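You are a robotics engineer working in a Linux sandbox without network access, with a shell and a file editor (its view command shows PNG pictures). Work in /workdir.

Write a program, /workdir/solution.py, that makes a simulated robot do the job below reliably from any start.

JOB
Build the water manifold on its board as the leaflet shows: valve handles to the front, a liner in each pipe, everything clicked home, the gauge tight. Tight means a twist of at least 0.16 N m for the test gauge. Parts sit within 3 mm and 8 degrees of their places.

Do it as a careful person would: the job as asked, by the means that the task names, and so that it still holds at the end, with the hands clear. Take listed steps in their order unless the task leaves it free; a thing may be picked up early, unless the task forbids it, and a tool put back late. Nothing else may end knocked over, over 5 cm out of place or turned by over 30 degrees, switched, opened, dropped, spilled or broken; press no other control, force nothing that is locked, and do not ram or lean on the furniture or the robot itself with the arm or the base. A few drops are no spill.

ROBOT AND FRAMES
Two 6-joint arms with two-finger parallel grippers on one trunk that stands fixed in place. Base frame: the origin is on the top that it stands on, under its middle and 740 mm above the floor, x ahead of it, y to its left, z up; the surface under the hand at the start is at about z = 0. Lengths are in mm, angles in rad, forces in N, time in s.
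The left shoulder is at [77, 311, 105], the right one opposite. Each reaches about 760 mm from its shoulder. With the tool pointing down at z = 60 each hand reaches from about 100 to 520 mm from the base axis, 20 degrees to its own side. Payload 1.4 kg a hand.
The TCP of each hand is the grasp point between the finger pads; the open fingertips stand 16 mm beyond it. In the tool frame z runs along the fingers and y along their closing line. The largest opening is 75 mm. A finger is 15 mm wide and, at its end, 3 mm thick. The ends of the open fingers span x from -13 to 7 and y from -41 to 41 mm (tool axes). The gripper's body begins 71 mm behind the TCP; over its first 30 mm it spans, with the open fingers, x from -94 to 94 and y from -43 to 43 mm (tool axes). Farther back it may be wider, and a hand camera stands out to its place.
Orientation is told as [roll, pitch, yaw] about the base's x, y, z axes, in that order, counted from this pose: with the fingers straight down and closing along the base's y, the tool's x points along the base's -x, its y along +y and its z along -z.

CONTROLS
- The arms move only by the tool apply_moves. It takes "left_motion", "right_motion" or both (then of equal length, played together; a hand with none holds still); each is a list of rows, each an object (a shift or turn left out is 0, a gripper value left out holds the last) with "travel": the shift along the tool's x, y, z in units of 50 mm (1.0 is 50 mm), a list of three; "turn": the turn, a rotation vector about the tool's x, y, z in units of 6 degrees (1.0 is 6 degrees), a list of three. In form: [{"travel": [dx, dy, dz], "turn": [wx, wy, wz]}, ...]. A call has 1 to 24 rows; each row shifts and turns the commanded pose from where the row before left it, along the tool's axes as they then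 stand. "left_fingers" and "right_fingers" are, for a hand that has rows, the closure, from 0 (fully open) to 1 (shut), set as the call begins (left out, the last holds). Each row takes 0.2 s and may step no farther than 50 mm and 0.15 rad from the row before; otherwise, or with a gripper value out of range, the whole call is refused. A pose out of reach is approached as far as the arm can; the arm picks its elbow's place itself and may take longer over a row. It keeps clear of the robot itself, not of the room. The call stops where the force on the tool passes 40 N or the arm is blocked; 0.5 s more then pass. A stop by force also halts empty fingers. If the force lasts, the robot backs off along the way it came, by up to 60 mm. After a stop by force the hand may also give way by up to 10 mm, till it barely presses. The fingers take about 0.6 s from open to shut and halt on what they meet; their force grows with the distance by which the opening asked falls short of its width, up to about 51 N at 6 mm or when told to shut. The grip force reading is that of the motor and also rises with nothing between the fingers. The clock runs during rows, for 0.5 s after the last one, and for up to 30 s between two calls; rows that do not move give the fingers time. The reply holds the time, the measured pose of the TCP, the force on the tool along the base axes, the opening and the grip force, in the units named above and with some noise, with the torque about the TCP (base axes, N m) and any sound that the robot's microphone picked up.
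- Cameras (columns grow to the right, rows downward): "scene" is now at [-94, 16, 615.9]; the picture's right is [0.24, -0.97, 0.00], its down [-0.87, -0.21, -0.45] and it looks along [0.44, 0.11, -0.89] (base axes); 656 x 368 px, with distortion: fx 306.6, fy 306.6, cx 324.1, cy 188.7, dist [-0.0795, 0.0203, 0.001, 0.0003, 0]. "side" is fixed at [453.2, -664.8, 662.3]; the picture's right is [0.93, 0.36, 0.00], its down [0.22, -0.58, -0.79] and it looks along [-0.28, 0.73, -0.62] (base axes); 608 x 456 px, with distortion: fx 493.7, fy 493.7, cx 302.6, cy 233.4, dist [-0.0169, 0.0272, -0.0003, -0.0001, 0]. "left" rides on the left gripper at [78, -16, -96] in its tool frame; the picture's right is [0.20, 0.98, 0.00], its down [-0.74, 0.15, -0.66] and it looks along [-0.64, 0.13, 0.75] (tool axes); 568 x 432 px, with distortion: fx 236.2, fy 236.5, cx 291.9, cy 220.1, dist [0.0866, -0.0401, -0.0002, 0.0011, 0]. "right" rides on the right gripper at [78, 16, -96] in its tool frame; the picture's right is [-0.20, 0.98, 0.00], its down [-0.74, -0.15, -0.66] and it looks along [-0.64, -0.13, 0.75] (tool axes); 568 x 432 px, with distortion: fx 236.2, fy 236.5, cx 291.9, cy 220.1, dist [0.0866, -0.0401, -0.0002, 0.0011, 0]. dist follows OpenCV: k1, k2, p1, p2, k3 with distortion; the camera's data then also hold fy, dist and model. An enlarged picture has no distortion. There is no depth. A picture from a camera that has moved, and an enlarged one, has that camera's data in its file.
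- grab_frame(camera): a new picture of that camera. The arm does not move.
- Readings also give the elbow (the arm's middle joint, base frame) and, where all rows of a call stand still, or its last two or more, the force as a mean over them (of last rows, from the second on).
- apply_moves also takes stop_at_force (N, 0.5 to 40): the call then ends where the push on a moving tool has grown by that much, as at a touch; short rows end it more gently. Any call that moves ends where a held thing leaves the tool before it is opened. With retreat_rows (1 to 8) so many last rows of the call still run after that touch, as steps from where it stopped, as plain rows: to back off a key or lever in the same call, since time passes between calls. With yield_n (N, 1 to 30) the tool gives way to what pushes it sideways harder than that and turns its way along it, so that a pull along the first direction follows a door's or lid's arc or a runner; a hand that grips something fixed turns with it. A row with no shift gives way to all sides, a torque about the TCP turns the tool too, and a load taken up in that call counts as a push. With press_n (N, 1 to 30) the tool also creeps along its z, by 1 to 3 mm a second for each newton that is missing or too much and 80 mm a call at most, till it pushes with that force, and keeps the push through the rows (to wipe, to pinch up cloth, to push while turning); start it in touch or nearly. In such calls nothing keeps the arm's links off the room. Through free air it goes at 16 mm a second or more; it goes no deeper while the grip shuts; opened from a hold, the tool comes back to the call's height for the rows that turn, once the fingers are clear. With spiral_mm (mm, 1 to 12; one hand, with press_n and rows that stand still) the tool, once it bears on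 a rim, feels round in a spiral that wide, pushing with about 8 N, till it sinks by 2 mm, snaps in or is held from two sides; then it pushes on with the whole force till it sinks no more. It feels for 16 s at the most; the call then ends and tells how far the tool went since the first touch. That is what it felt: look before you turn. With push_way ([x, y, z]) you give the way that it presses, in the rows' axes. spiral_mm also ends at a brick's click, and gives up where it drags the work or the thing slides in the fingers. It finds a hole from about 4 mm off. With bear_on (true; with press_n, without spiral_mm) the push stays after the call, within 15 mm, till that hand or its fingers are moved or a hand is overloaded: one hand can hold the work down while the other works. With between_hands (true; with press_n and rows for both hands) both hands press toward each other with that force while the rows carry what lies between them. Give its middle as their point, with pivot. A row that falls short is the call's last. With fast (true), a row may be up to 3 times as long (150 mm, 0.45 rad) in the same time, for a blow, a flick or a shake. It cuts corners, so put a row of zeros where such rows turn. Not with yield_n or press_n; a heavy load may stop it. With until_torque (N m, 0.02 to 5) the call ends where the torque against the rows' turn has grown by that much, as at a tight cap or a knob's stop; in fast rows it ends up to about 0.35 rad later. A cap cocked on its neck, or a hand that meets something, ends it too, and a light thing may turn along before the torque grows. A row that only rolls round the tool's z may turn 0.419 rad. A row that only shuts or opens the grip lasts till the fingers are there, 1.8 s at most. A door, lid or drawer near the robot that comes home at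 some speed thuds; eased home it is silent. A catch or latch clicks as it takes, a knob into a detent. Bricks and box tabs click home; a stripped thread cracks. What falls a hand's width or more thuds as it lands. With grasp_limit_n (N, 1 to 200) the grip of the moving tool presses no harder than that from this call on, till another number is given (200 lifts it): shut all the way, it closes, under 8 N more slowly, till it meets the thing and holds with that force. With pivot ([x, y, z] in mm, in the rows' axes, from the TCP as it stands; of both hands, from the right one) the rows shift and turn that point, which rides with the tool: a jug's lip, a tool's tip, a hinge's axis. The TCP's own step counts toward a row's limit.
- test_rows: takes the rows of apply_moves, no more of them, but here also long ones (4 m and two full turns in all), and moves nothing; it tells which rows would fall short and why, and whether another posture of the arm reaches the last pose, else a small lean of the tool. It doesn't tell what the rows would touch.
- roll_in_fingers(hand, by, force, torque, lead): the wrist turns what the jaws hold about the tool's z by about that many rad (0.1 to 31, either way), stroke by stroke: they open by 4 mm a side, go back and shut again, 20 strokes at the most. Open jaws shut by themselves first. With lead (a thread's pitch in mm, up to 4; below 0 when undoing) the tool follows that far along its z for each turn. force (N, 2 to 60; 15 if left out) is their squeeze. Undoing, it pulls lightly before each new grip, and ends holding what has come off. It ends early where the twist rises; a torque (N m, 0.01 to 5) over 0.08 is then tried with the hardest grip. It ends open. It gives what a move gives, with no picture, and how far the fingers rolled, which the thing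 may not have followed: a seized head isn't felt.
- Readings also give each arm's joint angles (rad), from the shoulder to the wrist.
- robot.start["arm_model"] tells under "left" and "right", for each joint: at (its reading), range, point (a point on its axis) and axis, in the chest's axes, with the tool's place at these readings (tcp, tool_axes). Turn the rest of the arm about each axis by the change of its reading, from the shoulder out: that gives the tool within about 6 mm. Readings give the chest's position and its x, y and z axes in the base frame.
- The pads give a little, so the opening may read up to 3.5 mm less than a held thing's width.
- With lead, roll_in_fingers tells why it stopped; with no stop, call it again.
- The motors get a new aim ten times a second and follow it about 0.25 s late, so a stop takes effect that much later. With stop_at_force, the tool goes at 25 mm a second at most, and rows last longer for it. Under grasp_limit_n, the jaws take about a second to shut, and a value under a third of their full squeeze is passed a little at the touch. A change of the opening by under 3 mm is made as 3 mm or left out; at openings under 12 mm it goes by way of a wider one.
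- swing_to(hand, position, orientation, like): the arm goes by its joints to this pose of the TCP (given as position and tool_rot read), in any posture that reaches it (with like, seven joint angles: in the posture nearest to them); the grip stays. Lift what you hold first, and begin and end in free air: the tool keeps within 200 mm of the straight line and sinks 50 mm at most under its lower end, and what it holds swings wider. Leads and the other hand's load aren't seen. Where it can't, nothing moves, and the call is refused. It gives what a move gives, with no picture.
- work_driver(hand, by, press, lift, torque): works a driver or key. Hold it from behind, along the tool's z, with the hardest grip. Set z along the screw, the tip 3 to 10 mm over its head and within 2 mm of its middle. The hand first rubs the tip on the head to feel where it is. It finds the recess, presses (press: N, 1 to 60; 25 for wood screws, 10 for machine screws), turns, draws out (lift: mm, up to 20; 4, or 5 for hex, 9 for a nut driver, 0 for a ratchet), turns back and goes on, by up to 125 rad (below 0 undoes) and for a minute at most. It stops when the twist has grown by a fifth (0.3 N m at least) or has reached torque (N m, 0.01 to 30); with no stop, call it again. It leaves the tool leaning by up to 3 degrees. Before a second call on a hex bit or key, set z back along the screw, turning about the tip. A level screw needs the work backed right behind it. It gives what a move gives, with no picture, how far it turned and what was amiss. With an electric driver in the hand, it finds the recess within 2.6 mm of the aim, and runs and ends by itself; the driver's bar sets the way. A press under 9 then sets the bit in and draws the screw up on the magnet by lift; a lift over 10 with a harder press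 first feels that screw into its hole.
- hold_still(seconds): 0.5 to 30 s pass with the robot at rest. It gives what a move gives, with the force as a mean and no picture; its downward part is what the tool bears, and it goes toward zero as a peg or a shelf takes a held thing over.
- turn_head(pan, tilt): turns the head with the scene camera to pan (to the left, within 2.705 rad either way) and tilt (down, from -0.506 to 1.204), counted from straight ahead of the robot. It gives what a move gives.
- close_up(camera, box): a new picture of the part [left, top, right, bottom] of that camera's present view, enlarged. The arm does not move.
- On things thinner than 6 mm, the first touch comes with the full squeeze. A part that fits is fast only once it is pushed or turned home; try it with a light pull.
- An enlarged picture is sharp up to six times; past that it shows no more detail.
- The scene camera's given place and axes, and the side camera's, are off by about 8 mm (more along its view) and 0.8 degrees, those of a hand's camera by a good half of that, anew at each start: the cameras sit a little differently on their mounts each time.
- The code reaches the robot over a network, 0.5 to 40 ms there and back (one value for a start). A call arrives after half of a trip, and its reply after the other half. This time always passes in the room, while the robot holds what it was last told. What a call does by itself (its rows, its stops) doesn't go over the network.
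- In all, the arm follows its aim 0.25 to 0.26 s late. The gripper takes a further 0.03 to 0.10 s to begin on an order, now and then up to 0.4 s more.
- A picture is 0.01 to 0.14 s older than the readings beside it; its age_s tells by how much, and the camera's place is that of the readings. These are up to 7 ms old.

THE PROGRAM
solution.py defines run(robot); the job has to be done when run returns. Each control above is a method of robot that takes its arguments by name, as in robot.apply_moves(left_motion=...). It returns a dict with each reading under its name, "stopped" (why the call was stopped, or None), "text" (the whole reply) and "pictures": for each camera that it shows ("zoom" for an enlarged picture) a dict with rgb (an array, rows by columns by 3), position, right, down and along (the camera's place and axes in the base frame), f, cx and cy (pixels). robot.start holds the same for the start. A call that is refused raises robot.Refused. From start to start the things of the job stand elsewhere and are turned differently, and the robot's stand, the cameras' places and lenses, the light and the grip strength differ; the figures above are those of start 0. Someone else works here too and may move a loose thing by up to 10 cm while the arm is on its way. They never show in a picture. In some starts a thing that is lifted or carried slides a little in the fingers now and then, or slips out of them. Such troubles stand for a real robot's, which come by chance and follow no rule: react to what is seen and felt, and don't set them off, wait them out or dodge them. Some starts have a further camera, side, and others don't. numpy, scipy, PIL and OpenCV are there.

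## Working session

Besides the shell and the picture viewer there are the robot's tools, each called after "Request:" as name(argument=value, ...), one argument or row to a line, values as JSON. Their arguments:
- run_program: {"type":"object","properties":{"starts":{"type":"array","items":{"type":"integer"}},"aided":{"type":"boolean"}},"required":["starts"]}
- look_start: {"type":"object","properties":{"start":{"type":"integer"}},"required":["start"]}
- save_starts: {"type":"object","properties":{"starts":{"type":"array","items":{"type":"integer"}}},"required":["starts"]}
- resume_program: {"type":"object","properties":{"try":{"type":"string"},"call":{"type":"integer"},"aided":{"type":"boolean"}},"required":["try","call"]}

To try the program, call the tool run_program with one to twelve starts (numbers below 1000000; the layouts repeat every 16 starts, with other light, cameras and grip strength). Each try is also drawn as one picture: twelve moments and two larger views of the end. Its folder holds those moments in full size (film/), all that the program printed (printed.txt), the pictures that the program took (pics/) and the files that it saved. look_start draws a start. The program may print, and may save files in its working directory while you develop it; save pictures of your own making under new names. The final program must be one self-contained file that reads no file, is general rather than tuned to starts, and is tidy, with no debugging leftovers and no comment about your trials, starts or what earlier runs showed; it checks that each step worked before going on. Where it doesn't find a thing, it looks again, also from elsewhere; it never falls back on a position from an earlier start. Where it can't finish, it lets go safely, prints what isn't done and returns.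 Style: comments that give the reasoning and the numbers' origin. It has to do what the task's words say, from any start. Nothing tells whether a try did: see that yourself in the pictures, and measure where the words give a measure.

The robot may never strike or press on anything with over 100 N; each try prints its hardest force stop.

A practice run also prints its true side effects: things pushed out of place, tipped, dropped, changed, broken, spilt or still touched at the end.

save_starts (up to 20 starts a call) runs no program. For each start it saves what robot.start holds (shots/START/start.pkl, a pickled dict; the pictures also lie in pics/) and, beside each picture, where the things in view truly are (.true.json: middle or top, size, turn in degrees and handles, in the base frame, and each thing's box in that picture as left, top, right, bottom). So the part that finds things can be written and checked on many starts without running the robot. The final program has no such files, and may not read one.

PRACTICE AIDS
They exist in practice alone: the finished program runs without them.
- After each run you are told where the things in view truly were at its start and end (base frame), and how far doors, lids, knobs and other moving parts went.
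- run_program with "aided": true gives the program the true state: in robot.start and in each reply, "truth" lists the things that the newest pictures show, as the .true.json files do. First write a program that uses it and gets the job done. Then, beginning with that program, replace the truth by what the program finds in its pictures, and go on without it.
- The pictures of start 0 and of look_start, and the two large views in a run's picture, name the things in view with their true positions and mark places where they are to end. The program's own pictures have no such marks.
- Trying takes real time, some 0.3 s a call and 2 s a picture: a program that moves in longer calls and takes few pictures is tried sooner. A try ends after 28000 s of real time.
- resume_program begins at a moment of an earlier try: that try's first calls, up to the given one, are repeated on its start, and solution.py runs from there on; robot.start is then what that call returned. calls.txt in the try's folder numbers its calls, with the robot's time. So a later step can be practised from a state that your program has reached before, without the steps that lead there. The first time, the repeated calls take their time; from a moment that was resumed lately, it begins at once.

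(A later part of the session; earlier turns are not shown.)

```bash
cd /workdir && wc -l src/*.py && cat src/i_job.py
```

```text
   262 src/a_geo.py
   237 src/b_models.py
    90 src/c_kin.py
   468 src/d_see.py
   131 src/e_room.py
   192 src/f_rig.py
   397 src/g_find.py
   255 src/h_plan.py
   369 src/i_job.py
  2401 total


# ---------------------------------------------------------------------------------------------
# The job
# ---------------------------------------------------------------------------------------------

BAR_WEIGHT = 6.5
SNAPS = ('clamp', 'valve', 'pipe', 'cap')
SMALL = ('pipe', 'liner', 'cap')    # these are aimed by enlarged pictures


def steps():
    """The leaflet's steps: each part, the thing it sits on, and its pose there."""
    yield 'bar', 'board', shift(z=CRADLE_FLOOR)
    yield 'first clamp', 'board', shift(0, PIN_Y, CRADLE_TOP)
    yield 'second clamp', 'board', shift(0, -PIN_Y, CRADLE_TOP)
    yield 'gauge', 'bar', shift(0, PORT_Y, PORT_TOP - GRIPS['gauge'].depth)
    for colour in OUTLETS:
        yield colour + ' valve', 'bar', shift(0, STUB_Y[colour], STUB_TOP - GRIPS['valve'].depth)
    for kind, under, top in (('pipe', 'valve', 66), ('liner', 'pipe', 83.8), ('cap', 'pipe', 85.3)):
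        for colour in OUTLETS:
            yield f'{colour} {kind}', f'{colour} {under}', shift(z=top - GRIPS[kind].depth)


class Job:
    def __init__(self, robot):
        self.rig = Rig(robot)
        self.world = self.rig.world
        self.finder, self.planner = Finder(self.rig), Planner(self.world)
        self.hand = None    # the one at work; the other is parked
        self.move = None    # of the part in hand
        self.origin = None  # the parent and the pose from which that was taken
        self.troubles = Trouble, robot.Refused, np.linalg.LinAlgError
        self.done = []
        self.fast = set()   # the parts that were heard to snap home, and the gauge once tight

    def use(self, hand):
        if self.hand not in (hand, None):
            self.rig.park(self.hand)
        self.hand = hand

    def holds(self, name):
        return self.world.things[name].parent in SIDE

    def held(self, name):
        """A held part's pose in the tool."""
        return inverse(self.world.pose(self.hand)) @ self.world.pose(name)

    def seat(self):
        return self.world.pose(self.move.parent) @ self.move.seat

    def over(self, name, rise):
        """The tool's pose that has the held part so high over its seat."""
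        held = self.held(name)
        left = tilt_in_fingers(held, self.move.grasp) * (1 - self.move.share)
        return self.world.pose(self.move.parent) @ shift(z=rise) @ self.move.seat @ inverse(held @ nudge(left))

    def offset(self, name):
        """Where a part is thought to be, against its seat."""
        pose = inverse(self.world.pose(self.move.parent)) @ self.world.pose(name)
        return np.r_[pose[:3, 3] - self.move.seat[:3, 3], as_six(inverse(self.move.seat) @ pose)[3:]]

    def foot(self, name):
        """The lowest corners of a held part, in the tool."""
        corners = self.world.things[name].shape.corners()
        return carry(self.held(name), corners[corners[:, 2] < 2])

    def height(self, name):
        """How high the highest point of a held part's foot is over its seat."""
        return carry(inverse(self.seat()) @ self.world.pose(self.hand), self.foot(name))[:, 2].max()

    def approach(self, name, parent, seat):
        """Brings a hand over a part, and returns that pose once the part is seen right under it."""
        world, rig = self.world, self.rig
        seen = False
        for _ in range(8):
            if not self.finder.known(name):
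                self.finder.look_again(name)
                self.hand, seen = None, False
            if not self.finder.known(name):
                raise Trouble(f'the {name} is not to be found')
            move = self.move = self.planner.plan(name, parent, seat, self.hand, seen)
            pose = world.pose(name)
            above = self.planner.raised(move.hand, pose @ move.grasp, self.planner.rises(name, pose, pose @ move.grasp)[0])
            off = as_six(inverse(world.pose(move.hand)) @ above)
            if seen and move.hand == self.hand and length(off[:3]) < 30 and length(off[3:]) < 0.45:
                return above
            self.use(move.hand)
            self.planner.failed.append((name, move.hand, above))    # unless the hand gets there
            rig.travel(move.hand, posture(move.hand, above), move.width + SPARE)
            self.planner.failed.pop()
            seen = self.finder.spot(move.hand, name)
        raise Trouble(f'the {name} cannot be made out')

    def take(self, name, parent, seat):
        """Closes a hand on a part, and lifts it unless it stands in its seat already."""
        world, rig, grip = self.world, self.rig, GRIPS[kind_of(name)]
        above = self.approach(name, parent, seat)
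        hand, pose, seated = self.hand, world.pose(name), world.things[name].parent == parent
        tool = pose @ self.move.grasp
        self.origin = world.things[name].parent, inverse(world.pose(world.things[name].parent)) @ pose
        if abs(world.opening[hand] - self.move.width - SPARE) > 4:
            rig.set_fingers(hand, self.move.width + SPARE)
        rig.steer(hand, above, 25)
        rig.steer(hand, self.planner.lifted(hand, tool, 15), 20)
        miss = rig.servo(hand, tool, 0.7 if kind_of(name) == 'liner' else 1.8, pace=10)
        if length(miss[0]) > 6 or abs(rig.set_fingers(hand, 0) - self.move.width) > 3.8:
            self.finder.astray.add(name)
            self.planner.failed.append((name, hand, tool))
            raise Trouble(f'the fingers did not close on the {name}')
        # The flat fingers square the part up and centre it; only its place in their plane stays.
        off = as_six(inverse(world.pose(hand)) @ tool) * [1, 0, 1, 0, 1, 0]
        world.put(name, hand, nudge(off) @ inverse(self.move.grasp), (0, 0, 0, 0, 0, 0.12 * (kind_of(name) == 'valve')))
        self.finder.loosen(name, 1.5)
        if seated and self.move.parent == parent:
            if len(grip.alike) > 1:
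                turn = heading(inverse(world.pose(parent) @ seat) @ pose)
                step = 2 * np.pi / len(grip.alike)
                self.move = self.move._replace(seat=seat @ spin(2, step * round(turn / step)))
            return self.sight(name)
        rig.weight[hand] = BAR_WEIGHT * (name == 'bar')
        rig.steer(hand, self.planner.lifted(hand, tool, 25), 12)
        rig.servo(hand, self.planner.raised(hand, tool, self.planner.rises(name, pose, tool)[1]), 6, pace=25)
        self.finder.held(self.finder.close_up(hand, name, 15) if kind_of(name) in SMALL else rig.view(hand), name)

    def sight(self, name, close=None):
        """Looks at the held part and its seat; failing that, in the other enlargement."""
        close = kind_of(name) in SMALL if close is None else close
        self.finder.shake(self.move.parent)
        if not (self.finder.sight(self.hand, name, close) or self.finder.sight(self.hand, name, not close)):
            raise Trouble(f'the {name} or its seat cannot be made out')

    def keep_aim(self, name):
        aimed = self.planner.aim(name, self.move, (0,))
        if not aimed:
            raise Trouble(f'the {name} has shifted in the fingers')
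        self.move = aimed

    def bring(self, name, rise):
        """Carries the held part over its seat, with room to spare should it slide, and looks at both."""
        load = self.world.things[name].shape, self.held(name)
        above = self.planner.raised(self.hand, self.over(name, rise), HOVER)
        self.rig.travel(self.hand, self.rig.reach(self.hand, above), load=load)
        self.sight(name, False)
        self.keep_aim(name)

    def enter(self, name):
        """Gets the held part's foot into its seat. Where it lands on the rim, it is lifted and aimed anew."""
        rig, hand, mouth = self.rig, self.hand, GRIPS[kind_of(name)].depth
        # A miss that the pictures do not show is searched for on a small circle.
        for aside in shift(*np.vstack([np.zeros((2, 3)), 1.3 * circle(6)[[0, 3, 1, 4, 2, 5]]]).T):
            rig.servo(hand, aside @ self.over(name, mouth + 5), 1.5, self.foot(name))
            self.sight(name)
            if kind_of(name) in SMALL:
                self.finder.cross_check(name)
            self.keep_aim(name)
            rig.servo(hand, aside @ self.over(name, mouth + 2.5), 0.6, self.foot(name))
            for rise in (mouth - 3, mouth - 8):
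                rig.steer(hand, aside @ self.over(name, rise), 4, free=False)
            if name == 'bar':
                # The cradles' end walls have no lead-in: an end that lands on one is slid off it.
                for along in (0, 4, -4, 0):
                    rig.steer(hand, shift(*along * self.seat()[:3, 1]) @ self.over(name, 14), 4, free=False)
            self.sight(name)
            if self.height(name) < mouth - (4.5 if name == 'bar' else 2.5):
                return
        raise Trouble(f'the {name} does not enter its seat')

    def lower(self, name):
        """Lowers the held part till it is home or holds the hand up. A liner falls the rest of the way."""
        lowest = 6 if kind_of(name) == 'liner' and self.move.parent != 'table' else -4
        for rise in np.arange(self.offset(name)[2] - 7, lowest - 5, -7):
            self.rig.steer(self.hand, self.over(name, max(rise, lowest)), 4, free=False)
            if self.offset(name)[2] > rise + 5:
                break

    def let_go(self, name):
        """Opens the fingers with the arm slack, and draws the hand up and clear."""
        world, rig, hand, kind = self.world, self.rig, self.hand, kind_of(name)
        rig.weight[hand] = 0.0
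        rig.play(hand, [rig.lead(hand, world.q[hand], 0.5)] * 2)
        proud = kind in SNAPS and name not in self.fast and self.move.parent != 'table'
        world.put(name, self.move.parent, self.move.seat @ shift(z=proud * max(0, self.offset(name)[2])),
                  (0.4, 0.4, 2, 0.008, 0.008, 0.1 * (kind == 'valve')))
        for touched in (name, name, self.move.parent):
            self.finder.shake(touched)
        rig.set_fingers(hand, self.move.width + 12)
        top = carry(world.pose(name), world.things[name].shape.corners())[:, 2].max()
        tool = world.pose(hand)
        rig.steer(hand, shift(z=12) @ tool, 8)
        rig.steer(hand, self.planner.raised(hand, tool, max(top, Room.LOOSE_TOP) + 30 - tool[2, 3]), 20)

    def set_down(self, name):
        self.bring(name, 15)
        self.lower(name)
        self.let_go(name)
        self.world.doubt(self.world.things[name].slot, (2, 2, 0, 0, 0, 0))
        if name not in self.finder.LOOSE:   # it stands on a narrow foot
            self.finder.astray.add(name)

    def screw(self):
        """Screws the gauge in, stroke by stroke, and tightens it."""
        world, rig, hand = self.world, self.rig, self.hand
        level = list(PITCHES).index(0)
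        seat = self.seat()
        tools = seat @ shift(z=2) @ grasps(GRIPS['gauge'])[level]
        free = np.isfinite(self.planner.seating(Room(world, hand, ['gauge', *SIDE]), 'gauge', seat @ grasps(GRIPS['gauge'])[level]))
        # A stroke goes clockwise over the longest run of headings that the arm has room for.
        joined = free & np.roll(free, 1) & (abs(np.diff(posture(hand, tools)[np.arange(-1, len(tools)), 5])) < 1)
        runs = [np.argmin(np.roll(joined, -1 - i)[::-1]) for i in range(len(tools))]
        first, stroke = tools[np.argmax(runs)], max(runs) * 15 * DEG
        if stroke < 0.5:
            raise Trouble('there is no room to turn the gauge')

        def turn(start, end, push=0.0):
            """Turns the tool clockwise about the port. Returns the twist, by the lag of the wrist's roll."""
            angles = np.linspace(start, end, int(abs(end - start) / 0.13) + 2)[1:]
            lag = rig.follow(hand, seat @ spin(2, -angles) @ inverse(seat) @ first, push)
            return SIDE[hand] * lag[5] * STIFFNESS[5] / 1000

        def regrip(angle, squeeze):
            rig.set_fingers(hand, GRIPS['gauge'].width + 12)
            turn(angle, 0)
            rig.servo(hand, first, 1.5)
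            if abs(rig.set_fingers(hand, 0, squeeze) - GRIPS['gauge'].width) > 4:
                raise Trouble('the gauge is out of its port')

        world.put('gauge', 'bar', self.move.seat, (0.3, 0.3, 0.5, 0.008, 0.008, 0))
        angle = (heading(first) - heading(world.pose(hand)) + 0.2) % (2 * np.pi) - 0.2
        # The thread has four turns. A grip of 8 N slips at about 0.25 N m, which ends the free run
        # gently; one of 20 N slips at about 0.55 N m, well over the twist asked for and friction.
        for _ in range(int(6 * 2 * np.pi / stroke) + 3):
            regrip(angle, 8)
            angle = stroke
            if turn(0, stroke, 2) > 0.15:
                regrip(angle, 20)
                twists = []
                for angle in np.arange(0.1, 0.51, 0.1):
                    twists.append(turn(angle - 0.1, angle))
                if max(twists) > 0.35:
                    return self.fast.add('gauge')
        raise Trouble('the gauge does not get tight')

    def is_home(self, name):
        """Looks at a part that was let go. Half the allowed turn leaves room for the look's own error."""
        view = self.finder.close_up(self.hand, name, 10, 30) if kind_of(name) in SMALL else self.rig.view(self.hand)
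        if not (name in self.finder.settle(view, self.finder.in_sight(view, name)) or name in self.fast):
            self.world.things[name].parent = None
            return False
        off = self.offset(name)
        if kind_of(name) in SNAPS:
            return name in self.fast and abs(off[5]) < 4 * DEG
        # The clamps and the caps only snap home with the bar and the liners right down.
        return name == 'gauge' or abs(off[2]) < 4

    def advance(self, name, parent, seat, misses):
        """Takes a part on by one move, from wherever it is. Tells whether it is then home."""
        kind = kind_of(name)
        if not self.holds(name):
            self.take(name, parent, seat)
        snaps = self.rig.snaps
        carried = self.move.parent == 'table' or self.height(name) > GRIPS[kind].depth or length(self.offset(name)[:2]) > 8
        if carried:
            aimed = misses < 2 and self.move.seat is not None and self.planner.aim(name, self.move, GRIPS[kind].alike)
            self.move = aimed or self.planner.rest(name, self.move)
            if self.move.parent == 'table':
                self.set_down(name)
                return False
            self.bring(name, GRIPS[kind].depth)
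            self.enter(name)
        if name == 'gauge':
            self.screw()
        else:
            self.lower(name)
            # A hand that leans far would push askew, so it first takes the part anew in its seat.
            if kind in SNAPS and name not in self.fast and not (carried and lean(self.move.grasp) < 143 * DEG):
                self.rig.press(self.hand, self.over(name, 0), snaps)
            if self.rig.snaps > snaps:
                self.fast.add(name)
        self.let_go(name)
        return self.is_home(name)

    def back_off(self, name):
        """After a failure the hand goes straight up till it is clear, with the part if it holds it."""
        world, rig, hand = self.world, self.rig, self.hand
        if self.holds(name) and name in self.fast:
            return self.let_go(name)
        load = (world.things[name].shape, self.held(name)) if self.holds(name) else None
        if not load:
            rig.set_fingers(hand, max(world.opening[hand], self.move.width + SPARE))
        rises = np.arange(0, 130, 10)
        poses = self.planner.raised(hand, np.array([world.pose(hand)] * len(rises)), rises)
        true = posture(hand, poses)
        within = np.flatnonzero(joint_room(true) > 0)
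        if len(within):
            gaps = np.minimum(*Room(world, hand).clearance(true[within], world.opening[hand], load, Room.LOOSE_TOP))
            rig.servo(hand, poses[within[np.minimum(gaps, 12).argmax()]], 4, pace=10)

    def mark_slip(self, name, parent, seat):
        """A part that has slipped is taken to be in its seat if it was over that, else where it came from."""
        over_seat = length((inverse(self.world.pose(parent) @ seat) @ self.world.pose(self.hand))[:2, 3]) < 20
        self.world.put(name, *((parent, seat) if over_seat else self.origin), (1, 1, 1, 0.02, 0.02, 0))
        self.finder.astray.add(name)

    def fit(self, name, parent, seat):
        """One part, from where it lies to its seat. A part that keeps missing is set down and taken anew."""
        misses = 0
        for _ in range(14):
            try:
                if self.advance(name, parent, seat, misses):
                    return
                misses = 0
            except self.troubles as trouble:
                print(f'Trying again: {trouble}.')
                if isinstance(trouble, Slip):
                    self.mark_slip(name, parent, seat)
                misses = (misses + 1) * self.holds(name)
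                self.calmly(self.back_off, name)
        raise Trouble(f'the {name} could not be fitted')

    def push_home(self, name):
        """Pushes on a clamp with the shut fingers, as the gauge leaves no room to grip it."""
        world, rig = self.world, self.rig
        hand, grasp = self.planner.pushing(name)
        self.use(hand)
        above = self.planner.raised(hand, world.pose(name) @ grasp, GRIPS['hump'].depth + HOVER)
        rig.travel(hand, rig.reach(hand, above), 1)
        world.doubt(world.things[name].slot, (0, 0, 2, 0, 0, 0))
        view = rig.view(hand)
        self.finder.settle(view, self.finder.in_sight(view, name))
        rig.servo(hand, shift(z=6) @ world.pose(name) @ grasp, 1.5)
        rig.press(hand, world.pose(name) @ grasp, rig.snaps)
        rig.steer(hand, above, 12)

    def build(self):
        self.finder.survey()
        for name, parent, seat in steps():
            self.fit(name, parent, seat)
            self.done.append(name)
            # A sideways push on a tall part rolls the bar, which can lever a clamp off its catch.
            if self.rig.popped:
                self.rig.popped = False
                for clamp in (part for part in self.done if kind_of(part) == 'clamp'):
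                    self.calmly(self.push_home, clamp)

    def give_up(self):
        for name in [name for name, _, _ in steps() if self.holds(name)]:
            self.move = self.planner.rest(name, self.move)
            self.set_down(name)

    def calmly(self, action, *arguments):
        """Does what can be done of an action that only clears up."""
        try:
            if self.hand:
                action(*arguments)
        except self.troubles as trouble:
            print(f'While clearing up: {trouble}.')


def run(robot):
    job = Job(robot)
    try:
        job.build()
    except job.troubles as trouble:
        print(f'Stopping: {trouble}.')
        job.calmly(job.give_up)
    job.calmly(job.use, None)
    left = [name for name, _, _ in steps() if name not in job.done]
    print('Not fitted: ' + ', '.join(left) + '.' if left else 'The manifold is built.')
```

```bash
cd /workdir && cat src/g_find.py
```

```text
# ---------------------------------------------------------------------------------------------
# Finding things
# ---------------------------------------------------------------------------------------------

def kind_of(name):
    return name.split()[-1]


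def grid(region, step):
    """Points on the table in a region (x0, x1, y0, y1)."""
    x, y = np.meshgrid(np.arange(*region[:2], step), np.arange(*region[2:], step))
    return np.c_[x.ravel(), y.ravel(), np.zeros(x.size)]


def around(point, reach):
    return point[0] - reach, point[0] + reach, point[1] - reach, point[1] + reach


RACKS = ('pipe rack', 'liner rack', 'holder')


class Finder:
    # Grid step and headings to try. The fixtures face the robot; loose things may lie anyhow.
    GRIDS = {
        'board': (8, np.arange(-20, 21, 2.5)), 'leaflet': (9, np.arange(-36, 37, 3)),
        'rack': (5, np.arange(-20, 21, 4)), 'bar': (6, np.arange(-180, 180, 3)),
        'clamp': (3, np.arange(0, 180, 10)), 'valve': (3, np.arange(0, 360, 60)),
        'gauge': (3, [0]), 'cap': (2.5, [0]), 'pipe': (2.5, [0]), 'liner': (2, [0]),
    }
    # For a part that may have fallen: the step in heading, the tilts, and the turns about its own axis.
    TILTS = (0, 25, 50, 70, 90, 110, 135, 165, 180)
    FALLS = {
        'bar': (4, (0, 90), (0, 180)), 'clamp': (15, (0, 25, 90, 165), (0, 90)), 'valve': (20, TILTS, (0, 90, 180, 270)),
        'gauge': (24, TILTS, (0,)), 'cap': (24, TILTS, (0,)), 'pipe': (10, TILTS[:6], (0,)), 'liner': (24, TILTS, (0,)),
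    }
    LOOSE = ['bar', 'first clamp', 'second clamp'] + [f'{c} {kind}' for kind in ('valve', 'cap') for c in OUTLETS]

    def __init__(self, rig):
        self.rig, self.world = rig, rig.world
        shapes = {'board': board_shape(), 'leaflet': leaflet_shape(), 'bar': bar_shape(),
                  'pipe rack': rack_shape('wood', 20, 24), 'liner rack': rack_shape('brown', 17, 14),
                  'gauge': gauge_shape(), 'holder': holder_shape(),
                  'first clamp': clamp_shape(), 'second clamp': clamp_shape()}
        for colour in OUTLETS:
            shapes.update({colour + ' valve': valve_shape(colour), colour + ' pipe': pipe_shape(colour),
                           colour + ' liner': liner_shape(), colour + ' cap': cap_shape(colour)})
        for name, shape in shapes.items():
            self.world.add(name, shape)
        self.boxes = self.first_seen = None     # the head camera's tiles, and what they showed in the survey
        self.astray = set()     # the parts that may lie anyhow
        self.stands = {name: [(parent, seat)] for name, parent, seat in steps()}    # what they may have dropped into
        self.empty = {name: [] for name in self.stands}     # where a close look did not find them

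    def known(self, name):
        return self.world.things[name].parent is not None

    def free_spot(self, name, pose, parent=None):
        """Whether a thing could be at this pose without being inside another than its parent."""
        world, frames = self.world, self.world.frames()
        middle = carry(pose, world.things[name].shape.middle()[None])
        for other, shape, at, _ in world.screens(frames):
            point = carry(inverse(at), middle)[0]
            if other not in (name, parent) and any(np.all(s.planes[:, :3] @ point + s.planes[:, 3] < 0) for s in shape.solids):
                return False
        return True

    def turn_to_handle(self, view, name, frames):
        """The turn about a valve's axis after which its handle meets most of its colour."""
        pose, camera = frames[name][0], frames[view.camera + ' camera'][0]
        *body, ring = self.world.things[name].shape.solids[:4]
        turns = spin(2, np.arange(0, 360, 3) * DEG)
        # Points toward the outer face; the inner one mirrors the brass.
        handle = np.array([(HANDLE_X - 1, y, z) for y in range(-7, 8, 2) for z in range(26, 60, 4)])
        points = carry(turns, handle).reshape(-1, 3)
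        eye = (inverse(pose) @ camera)[:3, 3]
        # The ring and the leaflet may have the same colour; what is before them tells nothing either.
        beyond = 3 * points - 2 * eye
        blind = np.any([ring.hides(eye, beyond, 1)] + [solid.hides(eye, points, 0) for solid in body], 0)
        for other, shape, at, grow in self.world.screens(frames, view.camera):
            if other != name:
                ends = beyond if other == 'leaflet' else points
                blind |= shape.hides((inverse(at) @ camera)[:3, 3], carry(inverse(at) @ pose, ends), grow)
        pixels = view.pixels(carry(inverse(camera) @ pose, points))
        tint = view.look_up(view.colour_maps(1), list(COLOURS).index(name.split()[0]), pixels)
        scores = ((tint - 0.4) * ~blind).reshape(len(turns), -1).sum(1)
        return turns[sum(np.roll(scores, k) for k in range(-2, 3)).argmax()]

    def try_pose(self, name, view, parent, pose, spread):
        self.world.put(name, parent, pose, spread)
        if parent in SIDE:
            self.loosen(name, 3)
        return self.world.fit(view, [name])

    def choose(self, name, guesses, least=0.0, edges=0.0):
        """Fits each guess (view, parent, pose, spread) and keeps the best, if it has this merit and share of edges."""
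        world, thing = self.world, self.world.things[name]
        best = None
        for view, parent, pose, spread in guesses:
            match = self.try_pose(name, view, parent, pose, spread)
            if kind_of(name) == 'valve' and parent == 'table' and match.good(name):
                turn = self.turn_to_handle(view, name, world.frames(match.state))
                pose = pose @ spin(2, match.state[thing.slot][5]) @ turn
                match = self.try_pose(name, view, parent, pose, (*spread[:5], 0.06))
            there = (match.good(name) or (parent in SIDE and match.sound(name))) and match.edges[name] > edges
            if there and match.merit(name) > least and self.free_spot(name, world.frames(match.state)[name][0], parent):
                best, least = (match, parent, pose), match.merit(name)
        thing.parent = None
        if best:
            thing.parent, thing.pose = best[1:]
            world.accept(best[0])
        return bool(best)

    def candidates(self, name, views, places, turns, count):
        """The views and poses that score best for a thing."""
        self.world.things[name].parent = None
        found = [(score, view, pose) for view in views
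                 for score, pose in self.world.scan(view, self.world.things[name].shape, places, turns,
                                                    self.GRIDS[kind_of(name)][0], count + 1)
                 if self.free_spot(name, pose)]
        found.sort(key=lambda entry: -entry[0])
        return [(view, pose) for score, view, pose in found[:count] if score > 0.75 * found[0][0]]

    def search(self, name, views, region, least=0.0):
        """Looks for a thing that stands upright somewhere in a region of the table."""
        step, yaws = self.GRIDS[kind_of(name)]
        places = grid(region, step) + GAUGE_REST * (name == 'gauge') * UP
        # The place is left wide open, so that it does not pull on the camera's errors.
        spread = (4 * step, 4 * step, 0.1, 0.002, 0.002, (yaws[1] - yaws[0]) * DEG if len(yaws) > 1 else 0)
        count = 12 if name == 'white cap' else 4    # any bright patch of the table passes for white
        return self.choose(name, [(view, 'table', pose, spread) for view, pose
                                  in self.candidates(name, views, places, spin(2, np.array(yaws) * DEG), count)], least)

    def search_fallen(self, name, views, region, least, empty=()):
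        """Looks for a part that lies anyhow on anything low, or has dropped into its rack or its seat."""
        world, shape = self.world, self.world.things[name].shape
        pace, tilts, rolls = self.FALLS[kind_of(name)]
        turns = []
        for tilt in tilts:
            n = int(360 / pace * (np.sin(tilt * DEG) if shape.is_round else 1)) + 1
            turns += [spin(2, np.arange(n) * 2 * np.pi / n) @ spin(1, tilt * DEG) @ spin(2, roll * DEG) for roll in rolls]
        places = grid(region, self.GRIDS[kind_of(name)][0])
        places[:, 2] = Room(world, 'left', [name, *SIDE]).tops(places)
        keep = (places[:, 2] < 60) & np.all([length(places[:, :2] - place) > 30 for place in empty], 0)
        frames, camera = world.frames(), views[0].camera
        for other, screen, at, _ in world.screens(frames, camera):
            if other in ('leaflet', *SIDE):
                keep &= ~screen.hides((inverse(at) @ frames[camera + ' camera'][0])[:3, 3], carry(inverse(at), places + 15 * UP), -5)
        spread = (7, 7, 7, 0.05 if name == 'bar' else 0.2, 0.2, 0.2 * (len(rolls) > 1))
        guesses = [(view, 'table', pose, spread) for view, pose
                   in self.candidates(name, views, places[keep], shape.grounded(np.concatenate(turns)), 10)]
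        spread = (0.7, 0.7, 3, 0.02, 0.02, 0.3 * (kind_of(name) == 'valve'))
        guesses += [(view, parent, pose, spread) for parent, pose in self.stands[name] for view in views
                    if parent in frames and all(length((frames[parent][0] @ pose)[:2, 3] - place) > 15 for place in empty)]
        return self.choose(name, guesses, least)

    def inspect(self, view, name, place):
        """Makes out how a part lies near a place: in a hand's whole view, then in an enlarged picture."""
        world = self.world
        self.astray.add(name)
        if self.search_fallen(name, [view], around(place, 130), 1.2):
            middle = carry(world.pose(name), world.things[name].shape.middle()[None])[0]
            if self.search_fallen(name, [self.close_up(view.camera, name, 18)], around(middle, 24), 1.4):
                if world.things[name].parent == 'table':
                    # One picture gives its distance poorly, but it has to touch what it lies on.
                    points = carry(world.pose(name), world.things[name].shape.skin(5))
                    tops = Room(world, 'left', [name, *SIDE]).tops(points)
                    lowest = np.argmin(points[:, 2] - tops)
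                    if abs(points[lowest, 2] - tops[lowest]) < 6:
                        world.observe_height(name, points[lowest], tops[lowest])
                return True
        self.empty[name].append(place[:2])
        return False

    def share_in(self, view, name, frames):
        camera = frames[view.camera + ' camera'][0]
        return view.shows(carry(inverse(camera) @ frames[name][0], self.world.skin(name))).mean()

    def in_sight(self, view, wanted=None):
        """The wanted thing, and those known that a view shows large enough to be told from chance edges."""
        world, frames = self.world, self.world.frames()
        eye = frames[view.camera + ' camera'][0][:3, 3]
        return [name for name, thing in world.things.items() if name == wanted or (
                name in frames and thing.slot and thing.parent not in SIDE and name not in ('leaflet', 'holder')
                and self.share_in(view, name, frames) > 0.1
                and view.focal[0] * np.ptp(thing.shape.corners(), axis=0).max()
                > 28 * length(carry(frames[name][0], thing.shape.middle()[None])[0] - eye))]

    def settle(self, view, names, again=True):
        """Fixes the camera by these things together. Returns those that are where they were thought."""
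        dropped = []
        for _ in range(3):
            if not names:
                break
            match = self.world.fit(view, names)
            sound = [name for name in names if match.sound(name)]
            amiss = [name for name in names if name not in sound and match.shown[name] > 0.12]
            if sound and not amiss:
                if match.strain > 7:
                    break
                self.world.accept(match)
                # With the camera fixed, things that stand a little off are easier to find.
                return sound + self.settle(view, dropped * again, False)
            names, dropped = sound, dropped + amiss
        return []

    def fit_fingers(self, view):
        """The fingers, which always show, tell how the camera sits on the hand."""
        names = [f'{view.camera} finger {sign}' for sign in (-1, 1)]
        match = self.world.fit(view, names)
        if all(match.good(name) for name in names):
            self.world.accept(match)

    def find_board(self):
        for pan in (None, 0.0, 0.6, -0.6):
            if pan is not None:
                self.rig.call('turn_head', pan=pan, tilt=0.95)
            if self.search('board', [self.rig.view('scene')], (120, 460, -450, 450)):
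                return
        raise Trouble('the board is not to be seen')

    def table_area(self):
        middle = self.world.pose('board')[1, 3]
        return 20, 590, middle - 580, middle + 580

    def fill_racks(self, tiles):
        """Finds each colour's pipe. The liners are all alike, and are looked at as they are taken."""
        spread = (0.6, 0.6, 0.3, 0.012, 0.012, 0)     # they have play in their holes
        frames = self.world.frames()
        view = max(tiles, key=lambda tile: self.share_in(tile, 'pipe rack', frames))
        for colour, hole in zip(OUTLETS, RACK_HOLES):
            self.world.put(colour + ' liner', 'liner rack', shift(0, hole, LINER_REST), spread)
        for name in (colour + ' pipe' for colour in sorted(OUTLETS, key='white'.__eq__)):
            holes = [shift(0, hole, PIPE_REST) for hole in RACK_HOLES]
            holes = [pose for pose in holes if self.free_spot(name, frames['pipe rack'][0] @ pose)]
            if not self.known(name) and not self.choose(name, [(view, 'pipe rack', pose, spread) for pose in holes]):
                self.stands[name][1:] = [('pipe rack', pose) for pose in holes]

    def outlooks(self):
        """Views, each whole and in tiles: the head's of the job's area, then the hands' of what the shoulders hide."""
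        rig, middle = self.rig, self.world.pose('board')[1, 3]
        tile = np.array([(x, y, z) for x in (-130, 130) for y in (-200, 200) for z in (0, 60)], float)
        for hand in SIDE:
            rig.park(hand)
        whole = rig.view('scene')
        self.settle(whole, ['board'])
        self.boxes = self.boxes or [rig.box('scene', tile + [x, middle + y, 0]) for y in (0, 360, -360) for x in (170, 390)]
        tiles = [rig.enlarged('scene', box) for box in self.boxes]
        for view in tiles[:2]:
            self.settle(view, ['board'])
        yield whole, tiles
        for hand in sorted(SIDE, key=lambda hand: SIDE[hand] * middle):
            for yaw in (-1.1, -0.6, 0.1, 0.9):
                try:
                    rig.park(hand, np.r_[yaw, PEERING])
                except Trouble:
                    continue
                view = rig.view(hand)
                self.settle(view, self.in_sight(view))
                yield view, [view]
            rig.park(hand)

    def survey(self):
        """Finds everything with the head camera."""
        world = self.world
        for hand in SIDE:
            self.fit_fingers(self.rig.view(hand, self.rig.robot.start['pictures'][hand]))
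            self.rig.park(hand)
        self.find_board()
        middle = world.pose('board')[1, 3]
        self.rig.call('turn_head', pan=float(np.arctan2(middle, 400)), tilt=0.95)
        large = {'leaflet': (330, 560, middle - 200, middle + 200), 'bar': (100, 520, middle - 250, middle + 250)}

        def all_found(whole, tiles, least):
            for name in [*large, 'pipe rack', 'liner rack', 'gauge'] + self.LOOSE[1:]:
                if not self.known(name):
                    self.search(name, [whole] if name in large else tiles, large.get(name, self.table_area()),
                                least * (name in self.LOOSE))
            if self.known('pipe rack') and self.known('liner rack'):
                self.fill_racks(tiles)
            return all(self.known(name) for name in ['leaflet', 'red liner', 'gauge'] + self.LOOSE)

        # A part in plain view has a merit of 1.6 and more. A poorer match may be false, and is the last resort.
        outlooks = self.outlooks()
        first = next(outlooks)
        self.first_seen = [tile.rgb for tile in first[1]]
        found = all_found(*first, 1.5) or any(all_found(*views, 1.5) for views in outlooks)
        for hand in SIDE:
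            self.rig.park(hand)
        if not found:
            all_found(*first, 0)
        if self.known('gauge'):
            # The holder, which the gauge all but hides, takes over its place and the doubt about it.
            gauge, holder = world.things['gauge'], world.things['holder']
            holder.parent, holder.pose = 'table', gauge.pose @ shift(z=-GAUGE_REST)
            holder.slot, gauge.slot = gauge.slot, holder.slot
            world.put('gauge', 'holder', shift(z=GAUGE_REST), (0.6, 0.6, 0.3, 0.005, 0.005, 0))
        for name, thing in world.things.items():
            if thing.parent == 'table' and name != 'board':
                # From so far off, the models' errors alone misplace a thing by some millimetres.
                world.doubt(thing.slot, (2, 2, 0, 0, 0, 0.005))
            elif thing.parent in RACKS:
                self.stands[name].append((thing.parent, thing.pose))

    def look_again(self, name):
        """Looks for a lost part, first among what has changed since the survey."""
        self.astray.add(name)
        for whole, tiles in self.outlooks():
            choices = [[whole]] if name == 'bar' or whole.camera in SIDE else [
                [tile.changed_since(earlier) for tile, earlier in zip(tiles, self.first_seen)], tiles]
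            if any(self.search_fallen(name, views, self.table_area(), 1.2, self.empty[name]) for views in choices):
                break
        for hand in SIDE:
            self.rig.park(hand)

    def spot(self, hand, name):
        """Takes a close look at a part before it is picked up, and at what stands next to it."""
        world, rack = self.world, self.world.things[name].parent
        view, place = self.rig.view(hand), carry(world.pose(name), world.things[name].shape.middle()[None])[0]
        loose = [other for other in self.in_sight(view, name)
                 if other in self.LOOSE and world.things[other].parent == 'table' and other not in self.astray]
        for other in loose:
            world.doubt(world.things[other].slot, (1, 1, 0, 0, 0, 0.1 * (kind_of(other) == 'valve')))
        sound = self.settle(view, self.in_sight(view, name))
        if rack in RACKS and name not in sound:
            world.doubt(world.things[rack].slot, (3, 6, 0, 0, 0, 0.02))
            sound += self.settle(view, [other for other in self.in_sight(view, name) if rack in (other, world.things[other].parent)])
        for other in loose:
            was = world.pose(other)
            # A neighbour matters only where the fingers could meet it, and may be too hidden to be found.
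            if other == name or (other not in sound and length(was[:3, 3] - place) < 110 and world.fit(view, [other]).shown[other] > 0.5):
                if not any(self.search(other, [view], around(was[:2, 3], reach)) for reach in (25, 130)) and other != name:
                    world.put(other, 'table', was, (3, 3, 0, 0, 0, 0.1))
        if name not in self.astray and (self.known(name) if name in loose else name in sound):
            return True
        return self.inspect(view, name, place)

    def loosen(self, name, by):
        """A held part may shift and swivel in the plane of the fingers, hardly across it."""
        world, thing = self.world, self.world.things[name]
        # A liner hangs by its thin flange, which lets it rock every way.
        turns = (0.04, 0.06, 0.04) if kind_of(name) == 'liner' else (0.004, 0.03, 0.004)
        pads = shift(GRIPS[kind_of(name)].pad[0], 0, GRIPS[kind_of(name)].pad[1])
        moves = twist_map(inverse(thing.pose) @ pads) * [1, 0.15, 1, *turns] * by
        world.cover[thing.slot, thing.slot] += moves @ moves.T
        world.doubt(thing.slot, (0, 0, 0, 0, 0, 0.03 * by * (kind_of(name) == 'valve')))

    def shake(self, name):
        """Valves and pipes have a degree or so of play in their seats, and lean anew when touched."""
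        if kind_of(name) in ('valve', 'pipe'):
            play = 0.012 if kind_of(name) == 'pipe' else 0.005
            self.world.doubt(self.world.things[name].slot, (0, 0, 0, play, play, 0))

    def held(self, view, name):
        """Finds a part in the fingers, where it may have slid and swivelled. Tells whether it was seen."""
        world, thing, hand = self.world, self.world.things[name], view.camera
        self.loosen(name, 0.7)
        match = world.fit(view, [name])
        if match.sound(name) and match.edges[name] > 0.72 and match.strain < 3.5:
            world.accept(match)
            return True
        kept = world.state.copy(), world.cover.copy(), thing.pose
        tool, point = world.pose(hand), np.array(GRIPS[kind_of(name)].point, float)
        was = inverse(tool) @ world.pose(name)
        x, z = np.meshgrid(np.arange(-24, 17, 2.0), np.arange(-12, 33, 2.0))
        places = carry(tool, np.c_[x.ravel(), 0 * x.ravel() + carry(was, point[None])[0, 1], z.ravel()])
        turns = tool @ spin(1, np.arange(-48, 49, 4) * DEG) @ was
        turns[:, :3, 3] = -turns[:, :3, :3] @ point
        poses = [was] + [inverse(tool) @ pose for _, pose in world.scan(view, thing.shape, places, turns, 2, 3)]
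        # Another pose has to fit clearly better than the one that is known.
        least = np.array([match.merit(name), match.edges[name]]) + 0.1 if match.sound(name) else (0, 0)
        if self.choose(name, [(view, hand, pose, np.zeros(6)) for pose in poses], *least):
            return True
        (world.state, world.cover, thing.pose), thing.parent = kept, hand
        if match.sound(name):
            world.accept(match)
        return match.sound(name)

    def close_up(self, camera, name, margin, below=0):
        """An enlarged picture of a thing, with a margin round it and so much more of what is under it."""
        corners = carry(self.world.pose(name), self.world.things[name].shape.corners())
        box = margin * np.array([(x, y, z) for x in (-1, 1) for y in (-1, 1) for z in (-1 - below / margin, 1)])
        return self.rig.enlarged(camera, self.rig.box(camera, (corners[:, None] + box).reshape(-1, 3)))

    def sight(self, hand, name, close):
        """Looks at a held part together with the things under it. Tells whether both were seen."""
        view = self.close_up(hand, name, 8, 22) if close else self.rig.view(hand)
        return all([self.settle(view, self.in_sight(view)), self.held(view, name)])

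    def cross_check(self, name):
        """A hand's camera judges distance poorly; the head's sees a held part from another side."""
        self.world.doubt(self.world.slots['scene camera'], (1.5, 1.5, 1.5, 0.002, 0.002, 0.002))
        view = self.close_up('scene', name, 8, 60)
        if self.settle(view, self.in_sight(view)):
            self.loosen(name, 0.4)
            self.settle(view, [name])
```

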